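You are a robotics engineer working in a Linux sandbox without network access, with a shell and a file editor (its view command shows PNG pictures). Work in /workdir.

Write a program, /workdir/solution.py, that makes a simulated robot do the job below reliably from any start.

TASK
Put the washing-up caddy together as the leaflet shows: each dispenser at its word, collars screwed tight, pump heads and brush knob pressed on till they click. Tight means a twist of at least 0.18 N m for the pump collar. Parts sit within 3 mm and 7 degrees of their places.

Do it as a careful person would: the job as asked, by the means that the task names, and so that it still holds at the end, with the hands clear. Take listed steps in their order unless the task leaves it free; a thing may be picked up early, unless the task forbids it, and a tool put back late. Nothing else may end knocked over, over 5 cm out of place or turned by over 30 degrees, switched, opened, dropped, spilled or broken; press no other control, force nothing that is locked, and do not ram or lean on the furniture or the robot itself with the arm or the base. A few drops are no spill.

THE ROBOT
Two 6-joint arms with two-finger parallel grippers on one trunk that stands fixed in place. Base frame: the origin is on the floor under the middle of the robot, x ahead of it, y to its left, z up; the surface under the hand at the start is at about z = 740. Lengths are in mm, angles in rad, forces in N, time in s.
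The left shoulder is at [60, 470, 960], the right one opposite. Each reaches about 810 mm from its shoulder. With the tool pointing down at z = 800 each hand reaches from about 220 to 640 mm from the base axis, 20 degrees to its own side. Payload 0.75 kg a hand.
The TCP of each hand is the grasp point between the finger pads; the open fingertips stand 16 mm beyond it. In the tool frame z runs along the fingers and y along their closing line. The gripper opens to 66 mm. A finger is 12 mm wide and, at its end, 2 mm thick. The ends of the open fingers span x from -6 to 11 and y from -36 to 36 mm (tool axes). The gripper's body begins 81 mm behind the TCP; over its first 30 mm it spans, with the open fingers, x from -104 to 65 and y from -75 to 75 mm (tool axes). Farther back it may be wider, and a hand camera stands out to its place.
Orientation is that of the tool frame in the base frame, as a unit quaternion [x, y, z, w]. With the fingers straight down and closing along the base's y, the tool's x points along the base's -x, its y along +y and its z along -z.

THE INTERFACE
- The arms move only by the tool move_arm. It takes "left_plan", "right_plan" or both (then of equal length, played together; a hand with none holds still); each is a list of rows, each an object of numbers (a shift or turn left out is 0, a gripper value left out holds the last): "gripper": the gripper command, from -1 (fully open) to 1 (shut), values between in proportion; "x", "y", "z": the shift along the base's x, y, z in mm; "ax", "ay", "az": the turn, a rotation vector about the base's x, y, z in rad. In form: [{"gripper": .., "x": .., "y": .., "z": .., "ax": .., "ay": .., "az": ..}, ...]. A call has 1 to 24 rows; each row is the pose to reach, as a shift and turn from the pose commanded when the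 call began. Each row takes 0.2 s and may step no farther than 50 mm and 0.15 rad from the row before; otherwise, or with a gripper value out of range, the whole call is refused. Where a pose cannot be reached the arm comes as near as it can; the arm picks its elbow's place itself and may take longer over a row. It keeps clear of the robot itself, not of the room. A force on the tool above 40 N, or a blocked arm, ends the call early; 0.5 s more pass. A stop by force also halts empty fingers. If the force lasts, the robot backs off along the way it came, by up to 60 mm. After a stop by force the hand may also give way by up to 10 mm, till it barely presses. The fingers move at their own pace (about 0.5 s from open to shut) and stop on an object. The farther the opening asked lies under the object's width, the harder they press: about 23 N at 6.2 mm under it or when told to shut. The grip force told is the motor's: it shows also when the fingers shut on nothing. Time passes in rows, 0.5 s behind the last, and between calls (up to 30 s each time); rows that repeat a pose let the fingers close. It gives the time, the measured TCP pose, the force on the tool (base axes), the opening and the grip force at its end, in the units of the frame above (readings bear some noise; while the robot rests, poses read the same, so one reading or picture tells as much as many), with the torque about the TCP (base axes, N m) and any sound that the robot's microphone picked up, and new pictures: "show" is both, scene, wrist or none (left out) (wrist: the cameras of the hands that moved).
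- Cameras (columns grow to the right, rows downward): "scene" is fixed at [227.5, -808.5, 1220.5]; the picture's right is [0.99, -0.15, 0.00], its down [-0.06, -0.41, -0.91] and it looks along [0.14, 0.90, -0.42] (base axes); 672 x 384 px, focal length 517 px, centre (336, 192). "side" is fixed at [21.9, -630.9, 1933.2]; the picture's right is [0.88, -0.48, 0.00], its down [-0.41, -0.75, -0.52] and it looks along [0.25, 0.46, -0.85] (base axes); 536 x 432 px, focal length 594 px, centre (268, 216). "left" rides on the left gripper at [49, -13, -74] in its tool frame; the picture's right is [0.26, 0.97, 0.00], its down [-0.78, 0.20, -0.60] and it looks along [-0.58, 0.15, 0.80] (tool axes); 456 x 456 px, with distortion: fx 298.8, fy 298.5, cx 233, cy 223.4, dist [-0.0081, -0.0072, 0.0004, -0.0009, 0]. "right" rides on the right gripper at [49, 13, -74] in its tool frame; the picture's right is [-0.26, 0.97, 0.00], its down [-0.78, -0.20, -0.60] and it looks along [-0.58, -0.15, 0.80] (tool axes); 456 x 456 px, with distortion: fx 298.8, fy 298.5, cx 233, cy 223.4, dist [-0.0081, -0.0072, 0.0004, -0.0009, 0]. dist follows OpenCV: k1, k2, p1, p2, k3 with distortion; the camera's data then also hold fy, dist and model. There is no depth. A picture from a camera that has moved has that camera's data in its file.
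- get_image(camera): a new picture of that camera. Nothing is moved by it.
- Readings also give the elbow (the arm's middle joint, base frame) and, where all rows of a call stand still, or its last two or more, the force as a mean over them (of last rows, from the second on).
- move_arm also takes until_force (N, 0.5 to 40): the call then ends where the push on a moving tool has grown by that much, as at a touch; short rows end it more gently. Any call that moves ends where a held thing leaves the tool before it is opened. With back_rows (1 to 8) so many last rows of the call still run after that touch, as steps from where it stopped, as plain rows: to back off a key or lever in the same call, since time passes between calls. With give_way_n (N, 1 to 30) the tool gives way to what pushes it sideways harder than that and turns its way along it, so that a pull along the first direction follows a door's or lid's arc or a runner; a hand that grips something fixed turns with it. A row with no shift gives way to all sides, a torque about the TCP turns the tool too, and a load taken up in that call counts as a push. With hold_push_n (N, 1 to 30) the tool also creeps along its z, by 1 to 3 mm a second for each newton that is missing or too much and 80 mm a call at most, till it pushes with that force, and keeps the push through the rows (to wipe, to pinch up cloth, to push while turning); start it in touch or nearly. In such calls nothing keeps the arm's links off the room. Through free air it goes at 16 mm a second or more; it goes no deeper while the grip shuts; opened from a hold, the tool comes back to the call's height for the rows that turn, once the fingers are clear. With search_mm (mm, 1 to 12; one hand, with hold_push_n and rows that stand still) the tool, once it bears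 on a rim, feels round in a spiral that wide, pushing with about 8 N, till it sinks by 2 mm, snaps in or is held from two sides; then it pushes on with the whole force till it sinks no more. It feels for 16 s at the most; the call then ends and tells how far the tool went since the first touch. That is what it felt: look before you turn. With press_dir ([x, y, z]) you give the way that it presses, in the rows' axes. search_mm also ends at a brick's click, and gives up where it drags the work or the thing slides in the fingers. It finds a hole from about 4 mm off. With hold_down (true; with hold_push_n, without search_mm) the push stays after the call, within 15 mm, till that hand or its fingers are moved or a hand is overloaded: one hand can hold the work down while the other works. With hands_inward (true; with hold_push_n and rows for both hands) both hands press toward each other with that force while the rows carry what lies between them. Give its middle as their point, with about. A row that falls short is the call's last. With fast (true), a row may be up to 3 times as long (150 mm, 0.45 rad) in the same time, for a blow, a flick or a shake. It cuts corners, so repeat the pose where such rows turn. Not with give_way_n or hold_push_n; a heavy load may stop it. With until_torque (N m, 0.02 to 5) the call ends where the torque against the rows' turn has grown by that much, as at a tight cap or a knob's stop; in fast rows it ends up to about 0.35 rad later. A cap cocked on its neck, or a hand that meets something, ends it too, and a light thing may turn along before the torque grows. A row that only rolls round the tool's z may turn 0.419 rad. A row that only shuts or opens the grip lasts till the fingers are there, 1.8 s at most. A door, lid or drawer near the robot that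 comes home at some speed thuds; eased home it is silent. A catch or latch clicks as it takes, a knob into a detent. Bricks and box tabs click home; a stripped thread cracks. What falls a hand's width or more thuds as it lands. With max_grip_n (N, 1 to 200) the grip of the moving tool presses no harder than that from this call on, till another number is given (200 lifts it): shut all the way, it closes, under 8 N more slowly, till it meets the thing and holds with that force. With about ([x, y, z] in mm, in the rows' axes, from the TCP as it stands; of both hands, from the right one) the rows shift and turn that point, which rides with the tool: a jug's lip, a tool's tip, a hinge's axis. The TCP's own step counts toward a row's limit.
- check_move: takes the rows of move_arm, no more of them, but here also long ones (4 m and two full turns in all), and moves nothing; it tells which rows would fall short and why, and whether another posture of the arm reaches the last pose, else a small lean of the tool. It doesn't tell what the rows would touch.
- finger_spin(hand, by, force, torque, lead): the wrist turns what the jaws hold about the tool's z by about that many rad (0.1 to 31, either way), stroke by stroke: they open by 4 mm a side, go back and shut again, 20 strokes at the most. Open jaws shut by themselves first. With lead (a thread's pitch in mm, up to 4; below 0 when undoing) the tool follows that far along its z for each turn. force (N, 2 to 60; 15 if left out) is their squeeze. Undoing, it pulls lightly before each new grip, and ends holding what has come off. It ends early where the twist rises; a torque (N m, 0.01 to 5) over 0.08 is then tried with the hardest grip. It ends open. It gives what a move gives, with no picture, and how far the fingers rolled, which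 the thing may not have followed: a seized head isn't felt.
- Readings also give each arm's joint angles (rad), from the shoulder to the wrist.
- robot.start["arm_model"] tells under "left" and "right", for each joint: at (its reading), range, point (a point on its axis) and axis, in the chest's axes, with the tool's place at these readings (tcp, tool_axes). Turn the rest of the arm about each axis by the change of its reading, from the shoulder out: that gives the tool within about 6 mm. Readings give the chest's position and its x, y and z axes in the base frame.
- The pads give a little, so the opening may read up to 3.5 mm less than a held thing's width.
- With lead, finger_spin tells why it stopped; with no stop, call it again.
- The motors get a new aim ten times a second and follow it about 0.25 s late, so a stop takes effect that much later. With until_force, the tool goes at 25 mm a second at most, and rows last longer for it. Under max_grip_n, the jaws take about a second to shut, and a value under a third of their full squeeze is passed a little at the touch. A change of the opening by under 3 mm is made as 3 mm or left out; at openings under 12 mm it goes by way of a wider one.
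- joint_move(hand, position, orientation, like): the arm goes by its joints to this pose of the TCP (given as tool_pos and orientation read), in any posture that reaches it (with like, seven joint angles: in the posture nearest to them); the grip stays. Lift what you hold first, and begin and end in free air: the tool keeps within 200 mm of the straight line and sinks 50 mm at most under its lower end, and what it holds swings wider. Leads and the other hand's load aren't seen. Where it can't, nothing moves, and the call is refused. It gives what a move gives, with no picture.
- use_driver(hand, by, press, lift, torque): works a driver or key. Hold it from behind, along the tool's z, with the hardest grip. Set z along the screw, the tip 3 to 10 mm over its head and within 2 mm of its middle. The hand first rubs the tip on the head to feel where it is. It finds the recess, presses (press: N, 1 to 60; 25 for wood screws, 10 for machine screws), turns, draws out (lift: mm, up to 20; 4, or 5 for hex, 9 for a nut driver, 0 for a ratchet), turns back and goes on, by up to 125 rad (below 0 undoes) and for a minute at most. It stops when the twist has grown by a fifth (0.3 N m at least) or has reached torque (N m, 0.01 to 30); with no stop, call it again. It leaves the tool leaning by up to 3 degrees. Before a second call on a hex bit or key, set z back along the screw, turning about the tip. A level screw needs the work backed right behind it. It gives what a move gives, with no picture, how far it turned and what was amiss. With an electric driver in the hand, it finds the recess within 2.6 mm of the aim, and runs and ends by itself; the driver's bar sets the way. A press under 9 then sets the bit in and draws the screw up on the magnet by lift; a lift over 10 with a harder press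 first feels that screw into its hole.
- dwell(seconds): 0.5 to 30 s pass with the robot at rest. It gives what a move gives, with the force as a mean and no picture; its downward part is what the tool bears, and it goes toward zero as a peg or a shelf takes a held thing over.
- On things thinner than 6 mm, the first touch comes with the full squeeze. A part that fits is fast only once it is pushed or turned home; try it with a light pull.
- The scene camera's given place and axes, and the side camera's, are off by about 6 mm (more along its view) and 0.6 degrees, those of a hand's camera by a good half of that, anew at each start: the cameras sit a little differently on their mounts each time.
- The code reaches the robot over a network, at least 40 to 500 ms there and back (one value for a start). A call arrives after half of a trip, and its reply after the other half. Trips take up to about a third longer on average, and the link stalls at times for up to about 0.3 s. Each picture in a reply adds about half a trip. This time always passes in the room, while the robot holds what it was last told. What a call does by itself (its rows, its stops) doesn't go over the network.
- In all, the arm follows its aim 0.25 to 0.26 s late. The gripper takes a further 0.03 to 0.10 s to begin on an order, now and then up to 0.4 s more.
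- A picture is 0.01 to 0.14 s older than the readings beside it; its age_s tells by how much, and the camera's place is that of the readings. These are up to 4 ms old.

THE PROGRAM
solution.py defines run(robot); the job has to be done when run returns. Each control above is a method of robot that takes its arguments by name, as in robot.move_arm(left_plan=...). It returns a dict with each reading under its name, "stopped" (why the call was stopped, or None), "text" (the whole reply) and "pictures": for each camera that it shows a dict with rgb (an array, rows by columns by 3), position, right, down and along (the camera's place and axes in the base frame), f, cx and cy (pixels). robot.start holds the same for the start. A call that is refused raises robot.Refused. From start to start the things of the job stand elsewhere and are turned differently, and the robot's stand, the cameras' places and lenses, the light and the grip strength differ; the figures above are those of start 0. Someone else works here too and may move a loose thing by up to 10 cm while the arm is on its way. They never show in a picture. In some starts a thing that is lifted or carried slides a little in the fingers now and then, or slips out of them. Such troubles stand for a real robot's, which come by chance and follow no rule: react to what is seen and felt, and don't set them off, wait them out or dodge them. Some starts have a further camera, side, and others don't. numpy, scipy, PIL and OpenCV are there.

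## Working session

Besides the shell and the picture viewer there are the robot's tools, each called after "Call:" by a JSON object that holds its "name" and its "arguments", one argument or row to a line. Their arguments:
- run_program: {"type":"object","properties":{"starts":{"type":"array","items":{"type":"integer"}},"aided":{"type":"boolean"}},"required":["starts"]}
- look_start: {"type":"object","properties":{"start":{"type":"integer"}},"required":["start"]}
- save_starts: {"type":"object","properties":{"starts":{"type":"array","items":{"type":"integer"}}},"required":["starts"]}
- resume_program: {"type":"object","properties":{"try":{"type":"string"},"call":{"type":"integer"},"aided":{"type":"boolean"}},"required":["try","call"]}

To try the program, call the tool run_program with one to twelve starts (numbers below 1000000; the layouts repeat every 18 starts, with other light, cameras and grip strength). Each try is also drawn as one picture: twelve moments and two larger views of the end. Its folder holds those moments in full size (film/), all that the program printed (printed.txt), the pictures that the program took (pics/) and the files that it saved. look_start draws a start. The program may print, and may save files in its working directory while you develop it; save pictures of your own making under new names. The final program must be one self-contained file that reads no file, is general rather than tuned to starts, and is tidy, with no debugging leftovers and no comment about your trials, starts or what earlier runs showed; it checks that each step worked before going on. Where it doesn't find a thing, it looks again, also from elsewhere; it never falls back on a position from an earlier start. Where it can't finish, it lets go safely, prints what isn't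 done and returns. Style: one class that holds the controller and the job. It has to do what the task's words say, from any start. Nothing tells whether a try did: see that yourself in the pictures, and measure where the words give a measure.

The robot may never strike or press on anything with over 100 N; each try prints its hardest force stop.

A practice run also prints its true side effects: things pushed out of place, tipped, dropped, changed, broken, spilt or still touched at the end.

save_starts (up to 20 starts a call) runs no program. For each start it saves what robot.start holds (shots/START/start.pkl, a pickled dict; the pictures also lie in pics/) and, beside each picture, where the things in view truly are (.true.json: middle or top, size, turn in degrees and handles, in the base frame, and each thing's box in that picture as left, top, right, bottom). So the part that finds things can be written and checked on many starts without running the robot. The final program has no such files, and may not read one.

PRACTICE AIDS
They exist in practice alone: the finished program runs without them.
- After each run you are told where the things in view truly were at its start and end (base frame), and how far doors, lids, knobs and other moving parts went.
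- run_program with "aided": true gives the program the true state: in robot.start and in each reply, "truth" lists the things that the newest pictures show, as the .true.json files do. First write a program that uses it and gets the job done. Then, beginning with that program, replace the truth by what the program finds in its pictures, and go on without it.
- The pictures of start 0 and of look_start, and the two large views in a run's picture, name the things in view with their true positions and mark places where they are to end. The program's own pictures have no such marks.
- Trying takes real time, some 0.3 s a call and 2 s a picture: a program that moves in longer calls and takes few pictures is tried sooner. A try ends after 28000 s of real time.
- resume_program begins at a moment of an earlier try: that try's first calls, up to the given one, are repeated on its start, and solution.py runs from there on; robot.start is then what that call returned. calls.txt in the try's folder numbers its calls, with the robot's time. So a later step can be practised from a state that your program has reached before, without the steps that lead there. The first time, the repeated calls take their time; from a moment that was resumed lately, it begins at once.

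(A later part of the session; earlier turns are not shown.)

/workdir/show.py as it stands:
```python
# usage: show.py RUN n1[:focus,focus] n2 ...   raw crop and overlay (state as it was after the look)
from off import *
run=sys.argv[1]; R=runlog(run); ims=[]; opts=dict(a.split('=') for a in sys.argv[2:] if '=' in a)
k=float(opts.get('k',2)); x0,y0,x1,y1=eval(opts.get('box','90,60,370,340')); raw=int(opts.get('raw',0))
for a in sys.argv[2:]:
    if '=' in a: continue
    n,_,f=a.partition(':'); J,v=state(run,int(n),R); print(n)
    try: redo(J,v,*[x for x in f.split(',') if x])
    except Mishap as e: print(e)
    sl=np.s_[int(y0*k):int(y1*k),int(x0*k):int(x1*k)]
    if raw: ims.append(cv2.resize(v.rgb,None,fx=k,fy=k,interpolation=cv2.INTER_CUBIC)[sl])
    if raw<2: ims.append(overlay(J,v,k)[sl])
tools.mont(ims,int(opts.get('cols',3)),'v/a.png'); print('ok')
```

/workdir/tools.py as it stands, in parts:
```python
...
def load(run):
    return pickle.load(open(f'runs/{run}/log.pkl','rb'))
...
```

Call:
{"name": "run_program", "arguments": {
  "starts": [0,1,5,7,3,12],
  "aided": true
}}

```text
start 0: the program ran to its end; ended at 1167 s after 616 calls; force stops 0; side effects: none; picture: runs/028_start0/film.png
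truly, at the start (base frame, mm): caddy base middle [502.0, 9.0, 760.0], turned -86.0 degrees; dish soap dispenser middle [417.0, 367.0, 794.0], turned -117.0 degrees; soap pump middle [520.0, -213.0, 819.0], turned -97.0 degrees; hand soap dispenser middle [321.0, 163.0, 794.0], turned -7.0 degrees; soap pump middle [580.0, -220.0, 819.0], turned -97.0 degrees; drain grid middle [622.0, 303.0, 768.0], turned 131.0 degrees; pumice block middle [385.0, 247.0, 767.0], turned 45.0 degrees; laundry soap bar middle [422.0, -279.0, 767.0], turned 87.0 degrees; brush dish middle [384.0, -178.0, 752.0], turned -21.0 degrees; brush head middle [311.0, -288.0, 764.0], turned -139.0 degrees; pump collar middle [409.0, -14.0, 748.0], turned -70.0 degrees; pump head middle [309.0, 3.0, 750.0], turned 125.0 degrees; pump collar middle [355.0, 88.0, 748.0], turned -33.0 degrees; pump head middle [358.0, -108.0, 750.0], turned -72.0 degrees; brush knob middle [604.0, -117.0, 756.0], turned 68.0 degrees; pump block middle [550.0, -217.0, 776.0], turned -97.0 degrees
truly, at the end (base frame, mm): caddy base middle [502.0, 9.0, 760.0], turned -86.0 degrees; dish soap dispenser middle [495.0, 117.0, 804.0], turned -176.0 degrees; soap pump middle [495.0, 117.0, 827.0], turned 70.0 degrees; hand soap dispenser middle [500.0, 51.0, 804.0], turned 4.0 degrees; soap pump middle [499.0, 51.0, 827.0], turned -25.0 degrees; drain grid middle [505.0, -24.0, 778.0], turned 94.0 degrees; pumice block middle [504.0, -5.0, 783.0], turned -86.0 degrees; laundry soap bar middle [506.0, -43.0, 783.0], turned -86.0 degrees; brush dish middle [509.0, -97.0, 762.0], turned 14.0 degrees; brush head middle [510.0, -97.0, 779.0], turned 107.0 degrees; pump collar middle [495.0, 117.0, 855.0], turned 87.0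 degrees; pump head middle [488.0, 51.0, 894.0], turned -87.0 degrees; pump collar middle [500.0, 51.0, 855.0], turned 92.0 degrees; pump head middle [483.0, 116.0, 895.0], turned -87.0 degrees; brush knob middle [510.0, -97.0, 807.0], turned 73.0 degrees; plate hoop middle [480.0, -645.0, 793.0], turned -90.0 degrees
ALL DONE

start 1: the program ran to its end; ended at 1017 s after 558 calls; force stops 0; side effects: none; picture: runs/028_start1/film.png
truly, at the start (base frame, mm): caddy base middle [433.0, 110.0, 760.0], turned -90.0 degrees; dish soap dispenser middle [408.0, 480.0, 794.0], turned -128.0 degrees; soap pump middle [475.0, -186.0, 819.0], turned -85.0 degrees; hand soap dispenser middle [349.0, 366.0, 794.0], turned 68.0 degrees; soap pump middle [535.0, -181.0, 819.0], turned -85.0 degrees; drain grid middle [566.0, 195.0, 768.0], turned -85.0 degrees; pumice block middle [348.0, 108.0, 767.0], turned 3.0 degrees; laundry soap bar middle [547.0, -89.0, 767.0], turned -111.0 degrees; brush dish middle [302.0, -85.0, 752.0], turned -47.0 degrees; brush head middle [290.0, -174.0, 764.0], turned -172.0 degrees; pump collar middle [277.0, 317.0, 748.0], turned -32.0 degrees; pump head middle [287.0, 105.0, 750.0], turned 3.0 degrees; pump collar middle [276.0, 209.0, 748.0], turned 179.0 degrees; pump head middle [332.0, -10.0, 750.0], turned -114.0 degrees; brush knob middle [527.0, 38.0, 756.0], turned 69.0 degrees; filter spout middle [496.0, 576.0, 812.0], turned -90.0 degrees
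truly, at the end (base frame, mm): caddy base middle [433.0, 110.0, 760.0], turned -90.0 degrees; dish soap dispenser middle [434.0, 218.0, 804.0], turned 179.0 degrees; soap pump middle [433.0, 152.0, 827.0], turned -130.0 degrees; hand soap dispenser middle [433.0, 152.0, 804.0], turned -1.0 degrees; soap pump middle [434.0, 218.0, 827.0], turned -14.0 degrees; drain grid middle [434.0, 77.0, 778.0], turned 90.0 degrees; pumice block middle [435.0, 95.0, 783.0], turned -90.0 degrees; laundry soap bar middle [435.0, 58.0, 783.0], turned -90.0 degrees; brush dish middle [433.0, 3.0, 762.0], turned -76.0 degrees; brush head middle [434.0, 3.0, 779.0], turned 130.0 degrees; pump collar middle [433.0, 152.0, 855.0], turned 137.0 degrees; pump head middle [422.0, 152.0, 894.0], turned -91.0 degrees; pump collar middle [434.0, 218.0, 855.0], turned -10.0 degrees; pump head middle [422.0, 218.0, 894.0], turned -91.0 degrees; brush knob middle [434.0, 3.0, 807.0], turned 130.0 degrees; plate hoop middle [430.0, -585.0, 793.0], turned -90.0 degrees
ALL DONE

start 5: the program ran to its end; ended at 1022 s after 499 calls; force stops 0; side effects: sinkset head1 is still touched; picture: runs/028_start5/film.png
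truly, at the start (base frame, mm): caddy base middle [429.0, -59.0, 760.0], turned 83.0 degrees; dish soap dispenser middle [361.0, 150.0, 794.0], turned -79.0 degrees; soap pump middle [421.0, -263.0, 819.0], turned -112.0 degrees; hand soap dispenser middle [549.0, 149.0, 794.0], turned 152.0 degrees; soap pump middle [477.0, -286.0, 819.0], turned -112.0 degrees; drain grid middle [432.0, 311.0, 768.0], turned -35.0 degrees; pumice block middle [592.0, 240.0, 767.0], turned 150.0 degrees; laundry soap bar middle [560.0, -91.0, 767.0], turned -26.0 degrees; brush dish middle [284.0, -318.0, 752.0], turned 44.0 degrees; brush head middle [371.0, -368.0, 764.0], turned 12.0 degrees; pump collar middle [301.0, 70.0, 748.0], turned 10.0 degrees; pump head middle [297.0, -86.0, 750.0], turned 107.0 degrees; pump collar middle [296.0, 13.0, 748.0], turned -100.0 degrees; pump head middle [297.0, -174.0, 750.0], turned 60.0 degrees; brush knob middle [549.0, -205.0, 756.0], turned -176.0 degrees; pump block middle [449.0, -274.0, 776.0], turned -112.0 degrees
truly, at the end (base frame, mm): caddy base middle [429.0, -59.0, 760.0], turned 83.0 degrees; dish soap dispenser middle [482.0, -558.0, 941.0], turned 142.0 degrees; soap pump middle [482.0, -558.0, 965.0], turned -131.0 degrees; hand soap dispenser middle [424.0, -101.0, 804.0], turned 174.0 degrees; soap pump middle [424.0, -101.0, 827.0], turned -75.0 degrees; drain grid middle [432.0, 311.0, 768.0], turned -35.0 degrees; pumice block middle [592.0, 240.0, 767.0], turned 150.0 degrees; laundry soap bar middle [560.0, -91.0, 767.0], turned -26.0 degrees; brush dish middle [284.0, -318.0, 752.0], turned 44.0 degrees; brush head middle [371.0, -368.0, 764.0], turned 12.0 degrees; pump collar middle [483.0, -558.0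, 993.0], turned 111.0 degrees; pump head middle [297.0, -86.0, 750.0], turned 107.0 degrees; pump collar middle [424.0, -101.0, 855.0], turned 57.0 degrees; pump head middle [493.0, -565.0, 1032.0], turned 49.0 degrees; brush knob middle [549.0, -205.0, 756.0], turned -176.0 degrees; link tube middle [359.0, 493.0, 771.0], turned -90.0 degrees
415, in search
    raise Mishap(f"the {part.name} is nowhere to be seen")
<run_path>.Mishap: the first pump is nowhere to be seen

start 7: the program ran to its end; ended at 961 s after 571 calls; force stops 0; side effects: none; picture: runs/028_start7/film.png
truly, at the start (base frame, mm): caddy base middle [466.0, 0.0, 760.0], turned -91.0 degrees; dish soap dispenser middle [565.0, 309.0, 794.0], turned 156.0 degrees; soap pump middle [511.0, -200.0, 819.0], turned -93.0 degrees; hand soap dispenser middle [440.0, 242.0, 794.0], turned -108.0 degrees; soap pump middle [570.0, -204.0, 819.0], turned -93.0 degrees; drain grid middle [345.0, 222.0, 768.0], turned 12.0 degrees; pumice block middle [566.0, 123.0, 767.0], turned 179.0 degrees; laundry soap bar middle [419.0, -285.0, 767.0], turned 26.0 degrees; brush dish middle [357.0, -145.0, 752.0], turned -69.0 degrees; brush head middle [338.0, -226.0, 764.0], turned 103.0 degrees; pump collar middle [325.0, 121.0, 748.0], turned -176.0 degrees; pump head middle [362.0, -23.0, 750.0], turned -82.0 degrees; pump collar middle [296.0, -6.0, 748.0], turned -103.0 degrees; pump head middle [352.0, -77.0, 750.0], turned -88.0 degrees; brush knob middle [569.0, -71.0, 756.0], turned 100.0 degrees; pump block middle [540.0, -202.0, 776.0], turned -93.0 degrees
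truly, at the end (base frame, mm): caddy base middle [466.0, 0.0, 760.0], turned -91.0 degrees; dish soap dispenser middle [469.0, 108.0, 804.0], turned 178.0 degrees; soap pump middle [470.0, 107.0, 827.0], turned -151.0 degrees; hand soap dispenser middle [468.0, 42.0, 804.0], turned -92.0 degrees; soap pump middle [468.0, 42.0, 827.0], turned -105.0 degrees; drain grid middle [466.0, -34.0, 778.0], turned 89.0 degrees; pumice block middle [466.0, -15.0, 783.0], turned -92.0 degrees; laundry soap bar middle [467.0, -53.0, 783.0], turned -92.0 degrees; brush dish middle [464.0, -106.0, 762.0], turned -42.0 degrees; brush head middle [464.0, -106.0, 779.0], turned 116.0 degrees; pump collar middle [469.0, 108.0, 855.0], turned -6.0 degrees; pump head middle [458.0, 108.0, 894.0], turned -92.0 degrees; pump collar middle [468.0, 42.0, 855.0], turned 48.0 degrees; pump head middle [456.0, 42.0, 894.0], turned -91.0 degrees; brush knob middle [464.0, -106.0, 807.0], turned 113.0 degrees; plate hoop middle [480.0, -645.0, 793.0], turned -90.0 degrees
ALL DONE

start 3: the program ran to its end; ended at 1091 s after 639 calls; force stops 0; side effects: none; picture: runs/028_start3/film.png
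truly, at the start (base frame, mm): caddy base middle [483.0, -90.0, 760.0], turned -90.0 degrees; dish soap dispenser middle [565.0, 224.0, 794.0], turned 16.0 degrees; soap pump middle [446.0, -373.0, 819.0], turned -73.0 degrees; hand soap dispenser middle [594.0, 131.0, 794.0], turned 32.0 degrees; soap pump middle [503.0, -356.0, 819.0], turned -73.0 degrees; drain grid middle [349.0, 170.0, 768.0], turned -163.0 degrees; pumice block middle [615.0, -71.0, 767.0], turned -158.0 degrees; laundry soap bar middle [597.0, -307.0, 767.0], turned 67.0 degrees; brush dish middle [326.0, -244.0, 752.0], turned -126.0 degrees; brush head middle [353.0, -367.0, 764.0], turned 85.0 degrees; pump collar middle [369.0, 26.0, 748.0], turned 18.0 degrees; pump head middle [388.0, -98.0, 750.0], turned -48.0 degrees; pump collar middle [329.0, -63.0, 748.0], turned -18.0 degrees; pump head middle [300.0, -121.0, 750.0], turned -75.0 degrees; brush knob middle [595.0, -218.0, 756.0], turned 102.0 degrees; pump block middle [475.0, -365.0, 776.0], turned -73.0 degrees
truly, at the end (base frame, mm): caddy base middle [484.0, -89.0, 760.0], turned -90.0 degrees; dish soap dispenser middle [484.0, 19.0, 804.0], turned 0.0 degrees; soap pump middle [485.0, -47.0, 827.0], turned -80.0 degrees; hand soap dispenser middle [484.0, -47.0, 804.0], turned 0.0 degrees; soap pump middle [484.0, 19.0, 827.0], turned -125.0 degrees; drain grid middle [484.0, -123.0, 778.0], turned -90.0 degrees; pumice block middle [486.0, -103.0, 783.0], turned 90.0 degrees; laundry soap bar middle [485.0, -142.0, 783.0], turned 88.0 degrees; brush dish middle [484.0, -195.0, 762.0], turned -95.0 degrees; brush head middle [485.0, -196.0, 779.0], turned 131.0 degrees; pump collar middle [484.0, 19.0, 855.0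], turned 149.0 degrees; pump head middle [472.0, 19.0, 895.0], turned -90.0 degrees; pump collar middle [484.0, -47.0, 855.0], turned 88.0 degrees; pump head middle [472.0, -47.0, 894.0], turned -91.0 degrees; brush knob middle [485.0, -196.0, 807.0], turned 102.0 degrees; link tube middle [409.0, 444.0, 771.0], turned -90.0 degrees
ALL DONE

start 12: the program ran to its end; ended at 1572 s after 870 calls; force stops 0; side effects: sinkset brush is still touched; sinkset knob is still touched; picture: runs/028_start12/film.png
truly, at the start (base frame, mm): caddy base middle [489.0, -7.0, 760.0], turned 90.0 degrees; dish soap dispenser middle [489.0, 304.0, 794.0], turned -121.0 degrees; soap pump middle [557.0, -217.0, 819.0], turned -75.0 degrees; hand soap dispenser middle [613.0, 159.0, 794.0], turned -90.0 degrees; soap pump middle [615.0, -202.0, 819.0], turned -75.0 degrees; drain grid middle [604.0, 258.0, 768.0], turned -132.0 degrees; pumice block middle [431.0, 183.0, 767.0], turned 129.0 degrees; laundry soap bar middle [430.0, -226.0, 767.0], turned -65.0 degrees; brush dish middle [369.0, -297.0, 752.0], turned -179.0 degrees; brush head middle [327.0, -164.0, 764.0], turned -177.0 degrees; pump collar middle [336.0, 109.0, 748.0], turned -57.0 degrees; pump head middle [304.0, -20.0, 750.0], turned 112.0 degrees; pump collar middle [385.0, 45.0, 748.0], turned 20.0 degrees; pump head middle [310.0, -103.0, 750.0], turned 99.0 degrees; brush knob middle [619.0, -3.0, 756.0], turned 73.0 degrees; pump block middle [586.0, -210.0, 776.0], turned -75.0 degrees
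truly, at the end (base frame, mm): caddy base middle [491.0, -8.0, 760.0], turned 89.0 degrees; dish soap dispenser middle [489.0, -116.0, 804.0], turned 179.0 degrees; soap pump middle [491.0, -50.0, 827.0], turned -55.0 degrees; hand soap dispenser middle [491.0, -50.0, 804.0], turned -91.0 degrees; soap pump middle [489.0, -116.0, 827.0], turned -80.0 degrees; drain grid middle [492.0, 25.0, 778.0], turned -91.0 degrees; pumice block middle [493.0, 5.0, 783.0], turned -91.0 degrees; laundry soap bar middle [491.0, 43.0, 783.0], turned 92.0 degrees; brush dish middle [494.0, 97.0, 762.0], turned -136.0 degrees; brush head middle [465.0, 115.0, 800.0], turned -147.0 degrees; pump collar middle [489.0, -116.0, 855.0], turned 92.0 degrees; pump head middle [499.0, -111.0, 895.0], turned 114.0 degrees; pump collar middle [491.0, -50.0, 855.0], turned 169.0 degrees; pump head middle [502.0, -51.0, 895.0], turned 88.0 degrees; brush knob middle [450.0, 127.0, 820.0], turned 38.0 degrees; plate hoop middle [480.0, -645.0, 793.0], turned -90.0 degrees
e "solution.py", line 1554, in press
    raise Mishap(f"the {step.part} did not click")
<run_path>.Mishap: the knob did not click
```

View /workdir/runs/028_start0/film.png

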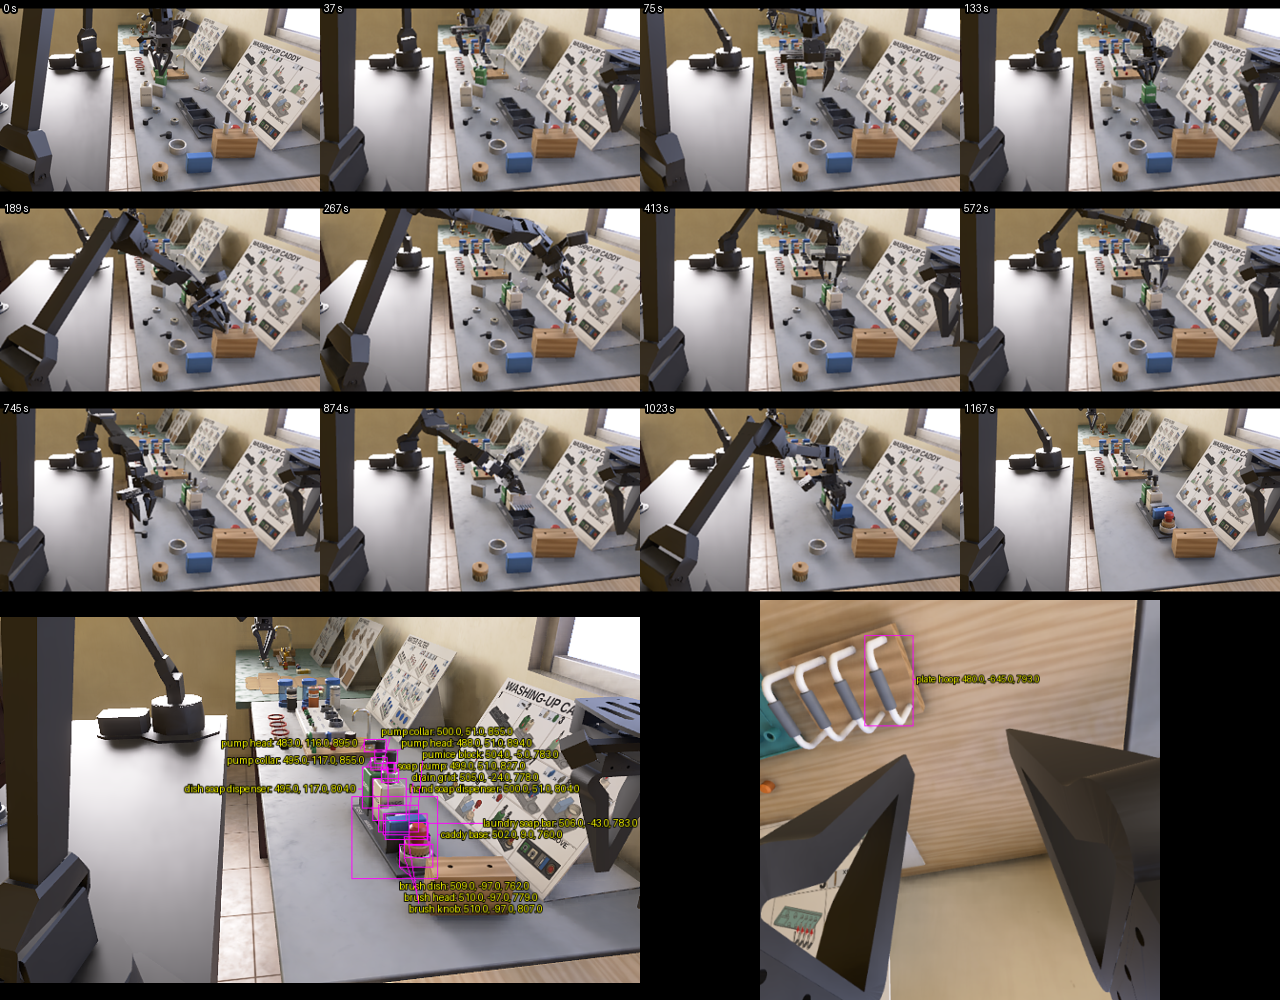

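```bash
cd /workdir; for s in 0 1 3 5 7 12; do echo "--- $s"; grep -E "MISHAP|!!|screwed" runs/028_start$s/log.txt | cut -c1-130; done; ls runs/028_start0; cat runs/028_start0/printed.txt | head
```

```text
--- 0
  screwed 5 [  0.18  -0.21 -10.81] bottle [-0.21 -0.11 -0.4  -0.16 -0.13  0.15]
  screwed 3 [  0.38   0.19 -11.25] bottle [-0.04  0.08  0.16  0.08  0.13 -0.93]
  !! 405 move_arm None ['heard: snap']
  !! 437 move_arm None ['heard: snap']
  !! 610 move_arm None ['heard: snap']
--- 1
  screwed 3 [ -0.45  -0.13 -11.35] bottle [-0.02  0.16  0.06 -0.22  0.31 -1.07]
  screwed 3 [ -0.56   0.27 -11.52] bottle [-0.1  -0.01  0.24 -0.1   0.25 -1.17]
  !! 360 move_arm None ['heard: snap']
  !! 385 move_arm None ['heard: snap']
  !! 552 move_arm None ['heard: snap']
--- 3
  screwed 3 [ -0.11  -0.42 -10.67] bottle [ 0.7   0.61 -0.43  0.16 -0.22 -0.57]
  screwed 4 [  0.38   0.13 -11.07] bottle [-0.02 -0.13  0.2  -0.06  0.22 -0.33]
  !! 378 move_arm None ['heard: snap']
  !! 411 move_arm None ['heard: snap']
MISHAP the pumice does not go down
  !! 633 move_arm None ['heard: snap']
--- 5
  screwed 3 [  0.01  -0.05 -10.14] bottle [-0.21 -0.02 -0.09  0.18  0.06 -0.43]
  screwed 3 [  0.47  -0.02 -11.26] bottle [-0.29 -0.08  0.21  0.17  0.25 -1.11]
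  !! 352 move_arm None ['heard: snap']
MISHAP the first head did not click
MISHAP the first pump is not where it was
MISHAP the first head did not click
MISHAP the first pump is not where it was
MISHAP the first pump is nowhere to be seen
MISHAP the first pump is nowhere to be seen
--- 7
  screwed 3 [ -0.16  -0.3  -10.2 ] bottle [ 0.08 -0.08  0.19 -0.35  0.25 -0.25]
  screwed 3 [  0.07  -0.09 -10.79] bottle [ 0.02 -0.14  0.43 -0.11  0.03 -0.71]
  !! 360 move_arm None ['heard: snap']
  !! 390 move_arm None ['heard: snap']
  !! 565 move_arm None ['heard: snap']
--- 12
  screwed 5 [  0.29  -0.13 -11.56] bottle [-0.42 -0.04  0.08 -0.05  0.03 -0.7 ]
  screwed 3 [  0.4    0.24 -11.24] bottle [ 0.13  0.02  0.01 -0.06  0.16 -0.43]
  !! 423 move_arm None ['heard: snap']
  !! 455 move_arm None ['heard: snap']
MISHAP the knob did not click
  !! 701 move_arm None ['heard: snap']
MISHAP the knob did not click
MISHAP the knob did not click
MISHAP the knob did not click
MISHAP the knob did not click
MISHAP the knob did not click
calls.txt
ck
film
film.png
log.pkl
log.txt
pics
printed.txt
solution.py
st
ALL DONE
```

```bash
cd /workdir && sed -n '/== second collar/,/nowhere/p' runs/028_start5/log.txt | grep -v "^ snap\|see base\|see DISH" | cut -c1-150 | head -70
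```

```text
== second collar call 329 t=680.0 cpu=45
plan first head right 0.8 tilt 0 slant [0. 0. 0.] spot None taker None
  see first head [0.69] [89] [ 1.59  0.33 -0.48 -0.07  0.1  -1.14]
  see first head [0.68] [117] [ 0.08 -0.15 -0.58 -0.05  0.16 -0.14]
  grasp miss [-0.28 -0.76 -1.5   0.21 -0.07  0.21]
  width 20.1 21 33.1
  see first head [0.64] [135] [-0.82 -0.82 -0.74 -0.75  0.82 -1.72]
  easiest 0.4070302059436131
  see first head [0.66] [134] [-0.06 -0.13  0.08 -0.33  0.26 -0.53]
  see first pump [0.62] [42] [ 0.27  0.12  0.01 -0.28  0.52 -0.02]
  see first head [0.64] [134] [ 0.   -0.06 -0.02 -0.15  0.07 -0.27]
  see first pump [0.73] [10] [-0.21  0.08 -0.01 -0.05 -0.07  0.  ]
  off [-0.36 -0.23 -1.24  0.04  0.47 -0.36]
  entered 0 [-0.01  0.07 -4.19  0.61  0.99 -0.33]
  seated [ 2.42 -0.97  4.65 -0.74 -0.71  0.18]
  press 0 False [ 2.42 -0.97  4.65 -0.74 -0.71  0.18] [6.6 5.4 6.2]
  press 4 False [ 1.9  -0.52  4.22 -0.7  -0.76  0.29] [3.8 3.2 6.3]
  press 8 False [ 0.91 -0.32  3.05 -0.64 -0.66  0.27] [ 6.2  4.9 10.7]
  press 12 False [ 0.66  0.04  2.69 -0.53 -0.7   0.28] [-1.5 -1.3  8.5]
  press 16 False [ 0.82 -0.16  2.52 -0.56 -0.73  0.28] [ 0.7  1.6 12.1]
  !! 352 move_arm None ['heard: snap']
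  press 20 True [-0.58  0.47 -1.5  -0.37 -0.3   0.2 ] [ 3.2  3.8 12.2]
  see first head [0.7] [115] [ 0.98  0.54 -0.68  0.44  0.38 -7.74]
  in place? [ 0.78  0.54 -0.61  0.37  0.23 -7.52]
plan first head right 0.4 tilt 0 slant [-0.  0.  0.] spot None taker None
  see first head [0.71] [85] [-0.57 -0.89 -1.35  1.69 -0.56  0.79]
  see first head [0.77] [109] [ 0.08 -0.32 -0.23  0.57 -0.36  0.32]
  grasp miss [ 0.31  0.8  -0.97  0.03  0.03 -0.01]
  width 19.8 21 33.1
  see first head [0.73] [99] [ 1.68 -1.58  1.14  0.61  0.75  0.94]
  easiest 0.29733758860557813
  see first head [0.73] [99] [ 0.03 -0.05  0.05  0.04  0.19  0.32]
  see first head [0.7] [99] [-0.02 -0.03 -0.09  0.07  0.09  0.18]
  off [  0.3   -0.24 -15.27   0.45  -1.64  -6.96]
  see first head [0.73] [100] [-0.04 -0.06 -0.12  0.08  0.13  0.01]
  off [ -0.33  -0.02 -10.53   0.83  -0.81  -5.42]
  see first head [0.76] [101] [-0.04 -0.05 -0.12  0.06  0.08 -0.05]
  see first pump [0.46 0.44 0.72] [13] [ 0.49 -3.54  2.33  0.09 -0.01  0.01]
  off [-0.29  2.9  -6.63  1.28 -0.22 -6.27]
  entered 0 [ 0.21  1.87 -6.63  1.52  0.81  0.21]
  seated [-0.67  0.75 -4.    0.37  0.18 -0.1 ]
  press 0 False [-0.67  0.75 -4.    0.37  0.18 -0.1 ] [10.3  9.5  0.2]
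  press 4 False [-0.98  1.41 -6.77  0.44  0.01 -0.28] [ 5.   3.9 -2.4]
  press 8 False [-1.38  1.6  -6.67  0.46  0.14 -0.26] [6.3 5.2 0.4]
  press 12 False [-1.6   3.01 -8.84  0.7   0.16 -0.25] [5.8 4.8 1.4]
  press 16 False [ -2.32   6.08 -10.19   1.35   0.34  -0.26] [-5.2 -5.2 -1.6]
  press 20 False [ -2.09   5.66 -12.36   1.18   0.25  -0.23] [1.8 2.5 1.7]
  press 24 False [ -2.47   8.33 -15.72   2.07   0.51  -0.17] [-7.2 -5.9  0.7]
  press 28 False [ -2.15   7.68 -15.85   1.9    0.45  -0.17] [1.2 1.7 8.4]
  press 32 False [ -2.3    8.18 -16.02   2.03   0.49  -0.17] [-2.7 -2.5  9.1]
MISHAP the first head did not click
  easiest 0.3272062535635149
  see first head [0.72] [99] [ 0.03 -0.06 -0.17  0.11  0.07  0.07]
  see first pump [0.21 0.33 0.33] [82] [-6.75 -4.4   3.5   1.27 -0.78 -0.02]
MISHAP the first pump is not where it was
  see first pump [0.56] [32] [ 0.72 -3.   -0.42  0.64  0.29 -0.01]
  see first pump [0.] [0] [-2.97  2.81 -0.67  0.68  0.82 -0.  ]
  see first pump [0.53] [32] [ 1.35  1.9  -1.02  0.28  0.61 -0.01]
  see first pump [0.34] [33] [-0.24 -1.98 -1.72  1.66  0.99 -0.02]
  easiest 0.2927473631355333
  see first head [0.73] [99] [ 0.03 -0.1  -0.19  0.1   0.1   0.18]
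  see first head [0.76] [98] [-0.03  0.02  0.05  0.13  0.1  -0.01]
  see first pump [0.61] [13] [ 0.24 -0.02  0.07  0.08 -0.12  0.01]
  off [-0.31 -1.61 -6.41  1.7  -0.08 -6.  ]
  see first head [0.74] [99] [-0.03 -0.   -0.1   0.12  0.11 -0.04]
  see first pump [0.58 0.56 0.33] [11] [ 0.04  0.18  0.01 -0.07  0.01 -0.01]
  off [-0.82 -0.03 -4.46  1.2   0.46 -5.76]
  see first head [0.72] [99] [ 0.   -0.02 -0.02  0.08  0.1   0.01]
  see first pump [0.3  0.61] [12] [ 0.65 -3.18  1.59  0.1   0.07 -0.  ]
  off [-1.39  3.15 -5.7   0.52 -0.17 -5.47]
```

```bash
cd /workdir && sed -n '/== brush/,$p' runs/028_start12/log.txt | grep -v "^ snap\|see base\|see dish" | cut -c1-150 | head -75; echo; sed -n '/== first head/,/== second head/p' runs/028_start12/log.txt | grep -v "^ snap\|see base\|see DISH" | cut -c1-150 | tail -12
```

```text
== brush call 646 t=1205.6 cpu=77
plan knob left 0.2 tilt 5 slant [-0.  0.  0.] spot None taker None
  see knob [0.78] [106] [ 0.44 -0.31  0.02 -0.01  0.03 -0.  ]
  see knob [0.71] [149] [-0.43 -0.11  0.22  0.02  0.28  0.02]
  grasp miss [-2.88  0.96 -3.   -0.06 -0.59 -0.45]
  width 30.3 32 33.3
  see knob [0.73] [170] [-0.62  0.05  0.53  0.19  0.94  0.02]
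  easiest 0.10801164539816291
  see knob [0.73] [170] [-0.11 -0.04  0.09 -0.06  0.07  0.17]
  see brush [0.45 0.53 0.53] [102] [ 0.75  1.34  2.11 -1.24 -0.61  0.01]
  see knob [0.71] [170] [-0.06 -0.01  0.11  0.01  0.01  0.14]
  see brush [0.52 0.56 0.64] [85] [ 0.33 -1.46 -2.93 -3.23 -0.57 -0.01]
  off [ 0.03  0.68  0.8  -2.31  2.78  0.52]
  see knob [0.7] [170] [-0.02 -0.03  0.   -0.01  0.03  0.09]
  see brush [0.57 0.61] [85] [ 0.12 -0.51 -0.53 -1.55 -0.41  0.  ]
  off [ 0.83  0.18  0.76 -1.08  1.22  0.27]
  see knob [0.71] [170] [ 0.   -0.03 -0.03 -0.05  0.07  0.21]
  see brush [0.56 0.62] [82] [ 0.02 -0.7  -0.55 -1.63  0.05  0.  ]
  off [-0.08  0.23 -0.81 -0.94  1.41  0.07]
  entered 0 [ 1.57  0.46  0.07  0.16 -0.26 -0.4 ]
  entered 0 [ 1.73  0.41 -0.05  0.16 -0.25 -0.4 ]
  entered 0 [ 1.51  0.92 -3.1   0.05 -0.07 -0.05]
  seated [ 3.93  1.44  6.74  0.08 -0.98  0.26]
  press 0 False [ 3.93  1.44  6.74  0.08 -0.98  0.26] [-1.1  1.1 11.9]
  press 4 False [ 4.46  1.22  6.22 -0.08 -1.15 -0.  ] [-2.7  2.3 13. ]
  press 8 False [ 4.39  1.33  6.03  0.   -1.21  0.08] [ 1.  -1.7 15.5]
  press 12 False [ 4.36  1.17  5.73 -0.01 -1.23  0.07] [ 2.1 -3.1 19.4]
  press 16 False [ 4.18  1.4   5.44  0.08 -1.22  0.22] [-0.6 -0.5 20.5]
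  press 20 False [ 3.23  1.63  4.53  0.15 -0.99  0.21] [-3.4  4.  21.4]
  press 24 False [ 2.32  1.86  2.72  0.2  -0.77  0.46] [-2.7  3.1 24.5]
  press 28 False [ 1.54  1.92  0.41  0.02 -0.53  0.58] [ 3.5 -4.2 27. ]
  press 32 False [ 0.05  2.02 -0.09  0.12 -0.24  0.06] [ 0.9 -1.1 28.4]
MISHAP the knob did not click
  easiest 0.12586533964080238
  see knob [0.21 0.69] [179] [ 3.01 -0.99  7.72 -1.73 -5.59 -0.34]
  see brush [0.64] [108] [ 0.26  0.55 -0.41  0.74  0.27  0.  ]
  see knob [0.7] [179] [ 0.07 -0.09  0.24 -0.1  -0.32 -0.17]
  see brush [0.63] [86] [ 0.22  0.26 -0.14  0.1  -0.04 -0.  ]
  off [ 0.87  0.45  2.57  0.13 -0.93 -0.09]
  see knob [0.69] [180] [ 0.   -0.01  0.09  0.01 -0.1  -0.11]
  see brush [0.65] [83] [ 0.15  0.26 -0.16 -0.05 -0.05  0.  ]
  off [ 0.25 -0.34  1.05  0.01 -0.32 -0.35]
  entered 0 [-1.08  0.33 -5.82  0.2   0.41 -0.57]
  seated [ 1.63  0.23  1.83  0.06 -0.2   0.22]
  press 0 False [ 1.63  0.23  1.83  0.06 -0.2   0.22] [ 4.8 -5.  10.3]
  press 4 False [ 2.5   0.23  1.41  0.08 -0.62  0.19] [ 7.4 -5.3 13.2]
  press 8 False [ 2.64  0.27  1.14  0.04 -0.74  0.18] [ 6.8 -6.2 15.5]
  !! 701 move_arm None ['heard: snap']
  press 12 True [ 1.88  0.02  0.52  0.02 -0.55  0.2 ] [ 4.7 -4.2 18.6]
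  see brush [0.56 0.6  0.66] [72] [-0.4  -0.78 -1.05 -2.44  1.4  -0.  ]
  see knob [0.79] [143] [-1.08 -2.11  2.16  3.61 -1.46  0.  ]
  in place? [-1.03 -1.94  1.78  1.86 -1.06  0.  ]
plan knob left 0.2 tilt 5 slant [-0. -0. -0.] spot None taker None
  see brush [0.65] [64] [-0.05 -0.01 -0.04 -0.36  0.75  0.  ]
  see knob [0.82] [109] [-0.07  0.09 -0.18 -0.11 -0.32  0.01]
  see brush [0.57 0.63] [77] [-0.37 -0.58 -1.6  -1.29  1.29  0.01]
  see knob [0.75] [145] [-0.27  0.21  1.36  1.46 -1.14  0.04]
  grasp miss [-0.28  0.3  -2.59 -0.14 -0.14  0.2 ]
  width 30.3 32 33.6
  see knob [0.74] [164] [ 0.01  0.29 -0.29  0.27 -0.28  0.19]
  easiest 0.09710347557817597
  see knob [0.72] [164] [ 0.02 -0.02 -0.05  0.03 -0.05  0.05]
  see brush [0.35 0.4  0.4 ] [100] [ 0.7   1.34  1.16 -0.09 -0.37  0.  ]
  see knob [0.74] [164] [-0.03  0.02 -0.01  0.02  0.04  0.09]
  see brush [0.41 0.5  0.49] [88] [0.06 0.31 0.27 0.14 0.29 0.  ]
  off [ 0.32 -0.23  2.96 -0.23  0.03  0.34]
  see knob [0.73] [164] [-0.01  0.03  0.05  0.01  0.03  0.06]
  see brush [0.51 0.52 0.54] [86] [ 0.1   0.24  0.15 -0.35  0.19  0.  ]
  off [-0.7  -0.27  2.1   0.1   0.07  0.02]
  entered 0 [ 0.83  0.46 -2.13  0.33 -0.54  0.05]
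  entered 0 [ 2.8   1.68 -7.26  0.68 -1.05  0.07]
  seated [-1.08 -0.76  0.07 -0.15  0.31 -0.26]
  press 0 False [-1.08 -0.76  0.07 -0.15  0.31 -0.26] [ 2.2 -1.8  4.8]
  press 4 False [-2.59 -1.32 -0.78 -0.35  0.7  -0.21] [ 8.5 -6.1 11.8]
  press 8 False [-1.98 -0.96 -0.76 -0.27  0.72 -0.05] [ 2.8 -2.1 12.8]

  seated [ 1.4  -1.55  5.43 -0.45 -0.52 -0.21]
  press 0 False [ 1.4  -1.55  5.43 -0.45 -0.52 -0.21] [10.   9.1  4.8]
  press 4 False [ 0.68 -0.89  4.77 -0.64 -0.41 -0.23] [2.2 1.9 3.4]
  press 8 False [ 0.36 -0.59  4.44 -0.7  -0.49 -0.31] [2.9 1.8 6.5]
  press 12 False [-0.51 -0.09  4.26 -0.52 -0.3  -0.4 ] [-3.7 -4.9  6.5]
  press 16 False [-0.14 -0.59  3.44 -0.41 -0.32 -0.48] [ 7.   6.8 13.6]
  !! 455 move_arm None ['heard: snap']
  press 20 True [-0.73  0.33 -1.   -0.16  0.01 -0.25] [ 7.6  7.1 14.7]
  see HANDS dispenser [0.86] [45] [ 0.   -0.13  0.17  0.07  0.13  0.47]
  see second head [0.83] [105] [ 0.07 -0.44 -0.99  0.58  0.22 -1.33]
  in place? [ 0.04 -0.29 -0.9   0.42  0.18 -1.3 ]
== second head call 459 t=854.2 cpu=52
```

```bash
cd /workdir && export OMP_NUM_THREADS=1 OPENBLAS_NUM_THREADS=1 && cat > tr.py <<'E'
# usage: tr.py RUN name [from to]: changes of a thing's true pose
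import tools,sys
run,name=sys.argv[1:3]; a,b=map(int,sys.argv[3:5]) if sys.argv[3:] else (0,9999); seen=set()
for r in tools.load(run):
    if a<=r['n']<=b and r['pictures']:
        for t in r.get('truth') or []:
            k=(t['name'],*t['centre'],t['yaw'],t['tilt'])
            if name in t['name'] and k not in seen: seen.add(k); print(r['n'],k)
E
python tr.py 028_start5 "pump head" 330 365;  python tr.py 028_start12 "pump head" 400 900; grep -n "^==" runs/028_start12/log.txt | tail -8; grep -B1 "see knob\|see brush" runs/028_start12/log.txt | grep snap | tr -d '\n' | cut -c1-300
```

```text
332 ('pump head', 297.0, -86.0, 750.0, 107.0, 0)
332 ('pump head', 297.0, -174.0, 750.0, 60.0, 0)
338 ('pump head', 298.0, -176.0, 778.0, 51.0, 1)
341 ('pump head', 427.0, -170.0, 938.0, 76.0, 1)
343 ('pump head', 428.0, -171.0, 910.0, 76.0, 1)
356 ('pump head', 428.0, -169.0, 894.0, 77.0, 2)
365 ('pump head', 430.0, -166.0, 918.0, 80.0, 2)
401 ('pump head', 304.0, -20.0, 750.0, 112.0, 0)
401 ('pump head', 310.0, -103.0, 750.0, 99.0, 0)
408 ('pump head', 303.0, -12.0, 774.0, 137.0, 2)
411 ('pump head', 500.0, -113.0, 939.0, 116.0, 2)
413 ('pump head', 498.0, -111.0, 911.0, 115.0, 1)
427 ('pump head', 499.0, -110.0, 895.0, 115.0, 0)
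436 ('pump head', 310.0, -101.0, 777.0, 99.0, 0)
439 ('pump head', 500.0, -50.0, 939.0, 89.0, 1)
441 ('pump head', 500.0, -49.0, 908.0, 89.0, 1)
443 ('pump head', 501.0, -48.0, 913.0, 89.0, 1)
446 ('pump head', 500.0, -50.0, 910.0, 89.0, 1)
459 ('pump head', 501.0, -49.0, 894.0, 89.0, 0)
506 ('pump head', 501.0, -49.0, 895.0, 89.0, 0)
514 ('pump head', 501.0, -50.0, 895.0, 89.0, 0)
461:== second collar call 398 t=758.1 cpu=49
498:== first head call 427 t=803.1 cpu=50
547:== second head call 459 t=854.2 cpu=52
575:== grid call 483 t=895.7 cpu=54
610:== pumice call 514 t=952.8 cpu=56
661:== soap call 562 t=1047.0 cpu=65
703:== dish call 603 t=1125.8 cpu=71
749:== brush call 646 t=1205.6 cpu=77
 snap 41 right snap 43 right snap 49 right snap 52 right snap 57 right snap 607 right snap 609 right snap 613 right snap 615 right snap 620 right snap 624 left snap 626 left snap 633 left snap 636 left snap 638 left snap 643 left snap 649 left snap 651 left snap 655 left snap 658 left snap 660 left 
```

```bash
cd /workdir && export OMP_NUM_THREADS=1 OPENBLAS_NUM_THREADS=1 && sed -n '462,480p' runs/028_start12/log.txt | cut -c1-130; rm -f v/a.png; python show.py 028_start12 "403:first head" "408" "427:first head" raw=1 k=3 box=120,80,360,290 cols=2 | tail -1
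```

```text
plan first head right 0.8 tilt 5 slant [ 0.  0. -0.] spot None taker None
 snap 401 right
  see first head [0.65] [92] [ 0.31 -0.94 -0.66  0.19  0.06 -0.6 ]
 snap 403 right
  see first head [0.66] [115] [ 0.23 -0.45 -0.28  0.22  0.08  0.22]
  grasp miss [-2.01  0.26 -1.24  0.08 -0.6  -0.55]
  width 19.6 21 33.2
 snap 408 right
  see first head [0.65] [103] [ 1.71 -2.04 -0.21  0.43  1.85 -0.22]
  easiest 0.3442678559697055
 snap 411 right
  see first head [0.78] [101] [ 0.02 -0.09  0.12 -0.45  0.23  0.15]
  see base [0.71] [248, 91, 60, 27, 12] [ 0.01  0.18  0.65 -0.08 -0.05 -0.08]
  see DISH dispenser [0.77] [43] [ 0.07 -0.35 -0.14 -0.08  0.06 -0.31]
  see first pump [0.62] [54] [-0.04  0.11  0.19 -0.03  0.17  0.01]
 snap 413 right
  see first head [0.76] [102] [-0.03  0.03  0.05 -0.1   0.16 -0.14]
  see base [0.76] [252, 100, 33, 22] [-0.06 -0.35  0.4  -0.06 -0.04  0.01]
  see DISH dispenser [0.84] [51] [ 0.1  -0.17 -0.13 -0.07 -0.01 -0.1 ]
ok
```

View /workdir/v/a.png

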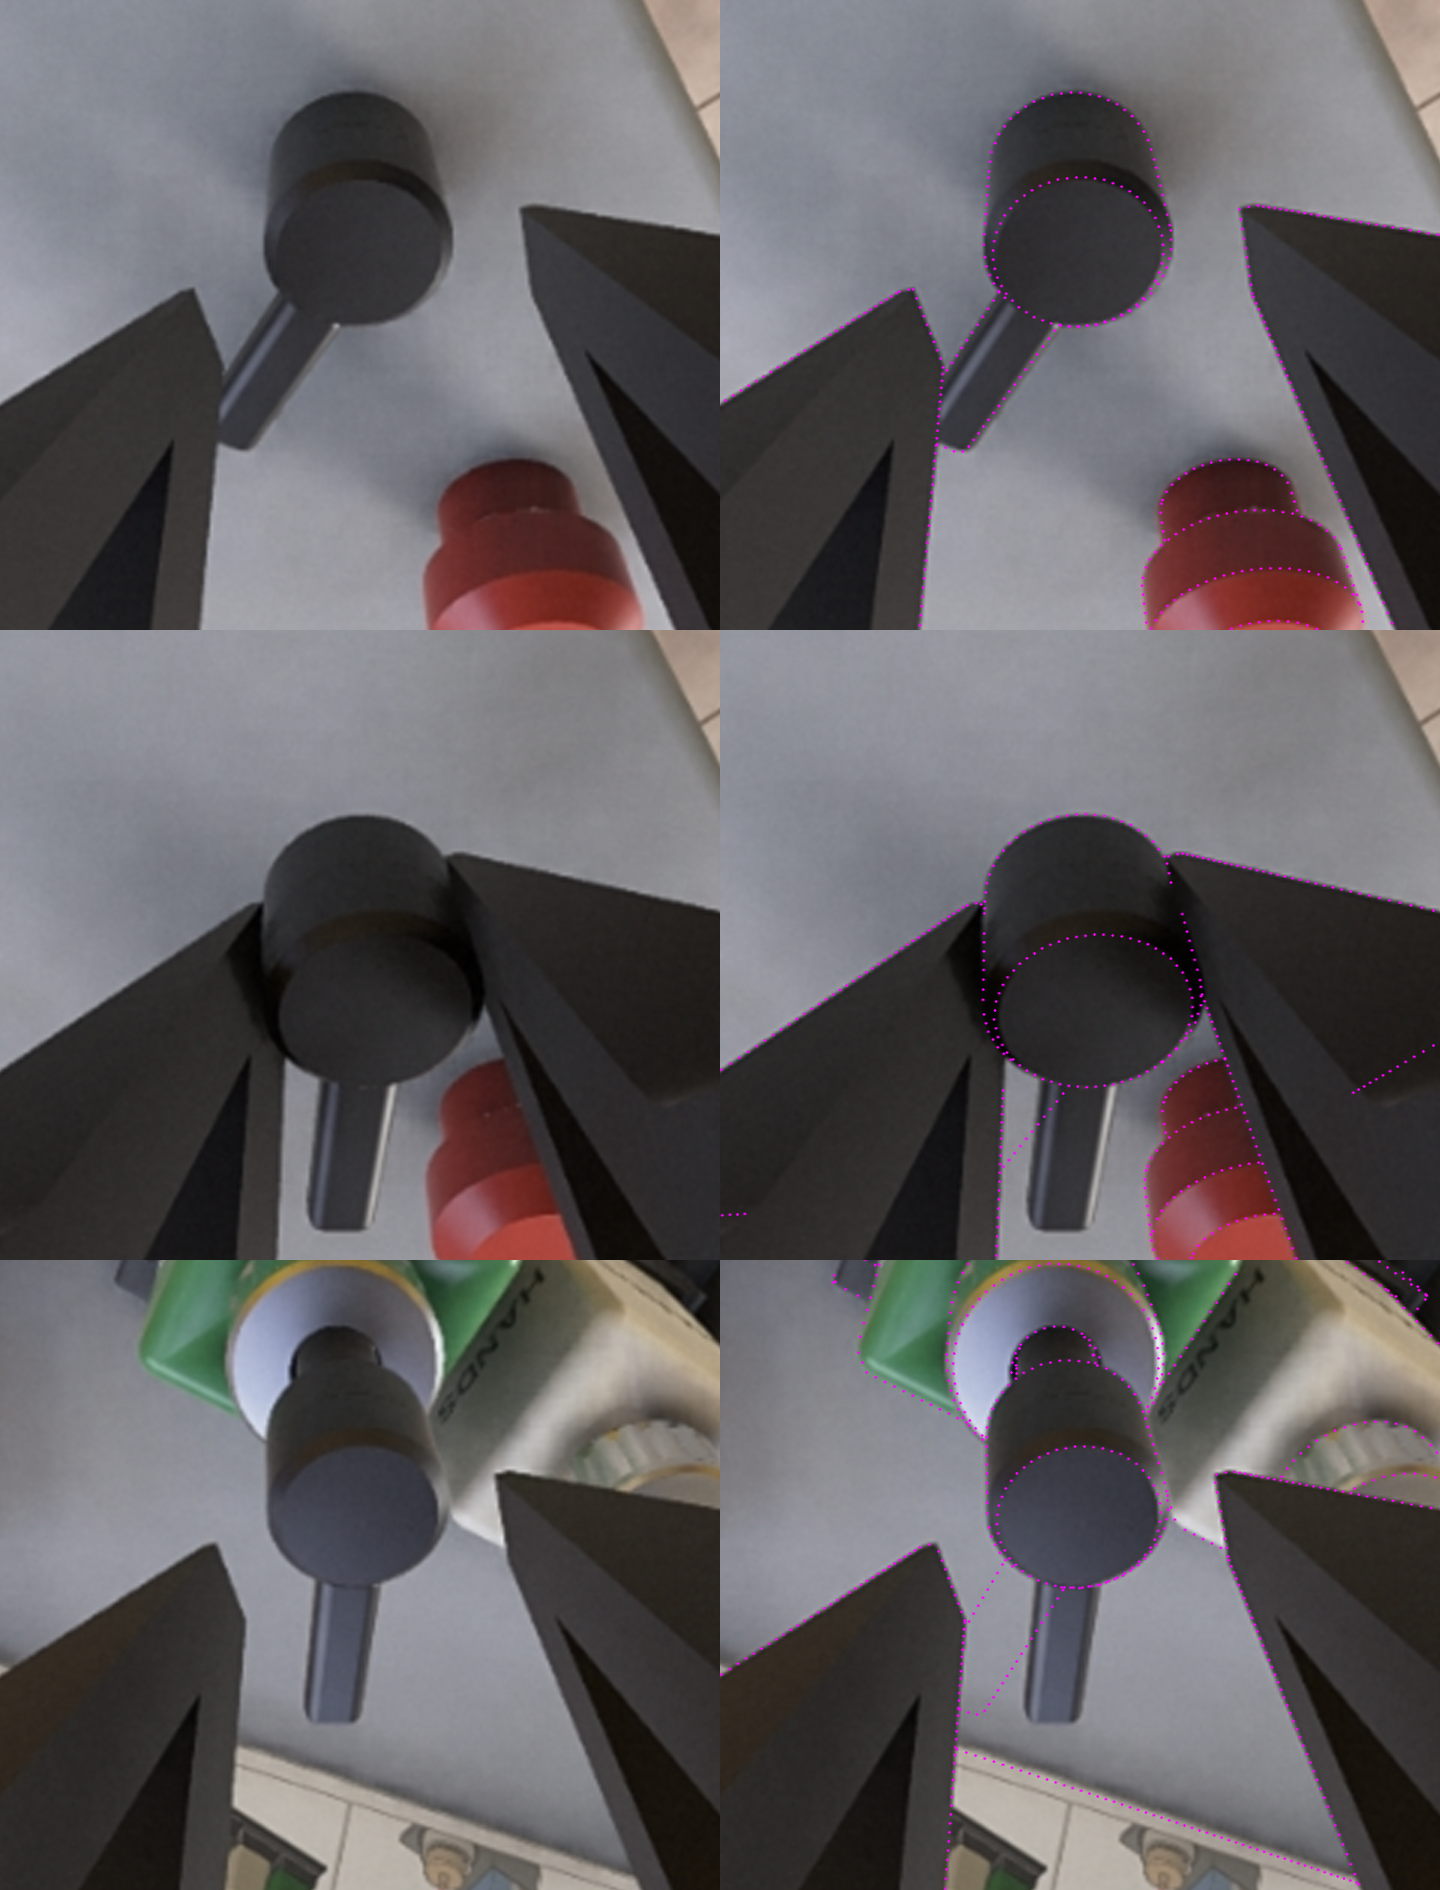

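```bash
cd /workdir && export OMP_NUM_THREADS=1 OPENBLAS_NUM_THREADS=1 && rm -f v/a.png; python show.py 028_start12 "626:brush" "646:brush" "658:brush" raw=1 k=3 box=110,50,350,260 cols=2 | tail -1
```

```text
ok
```

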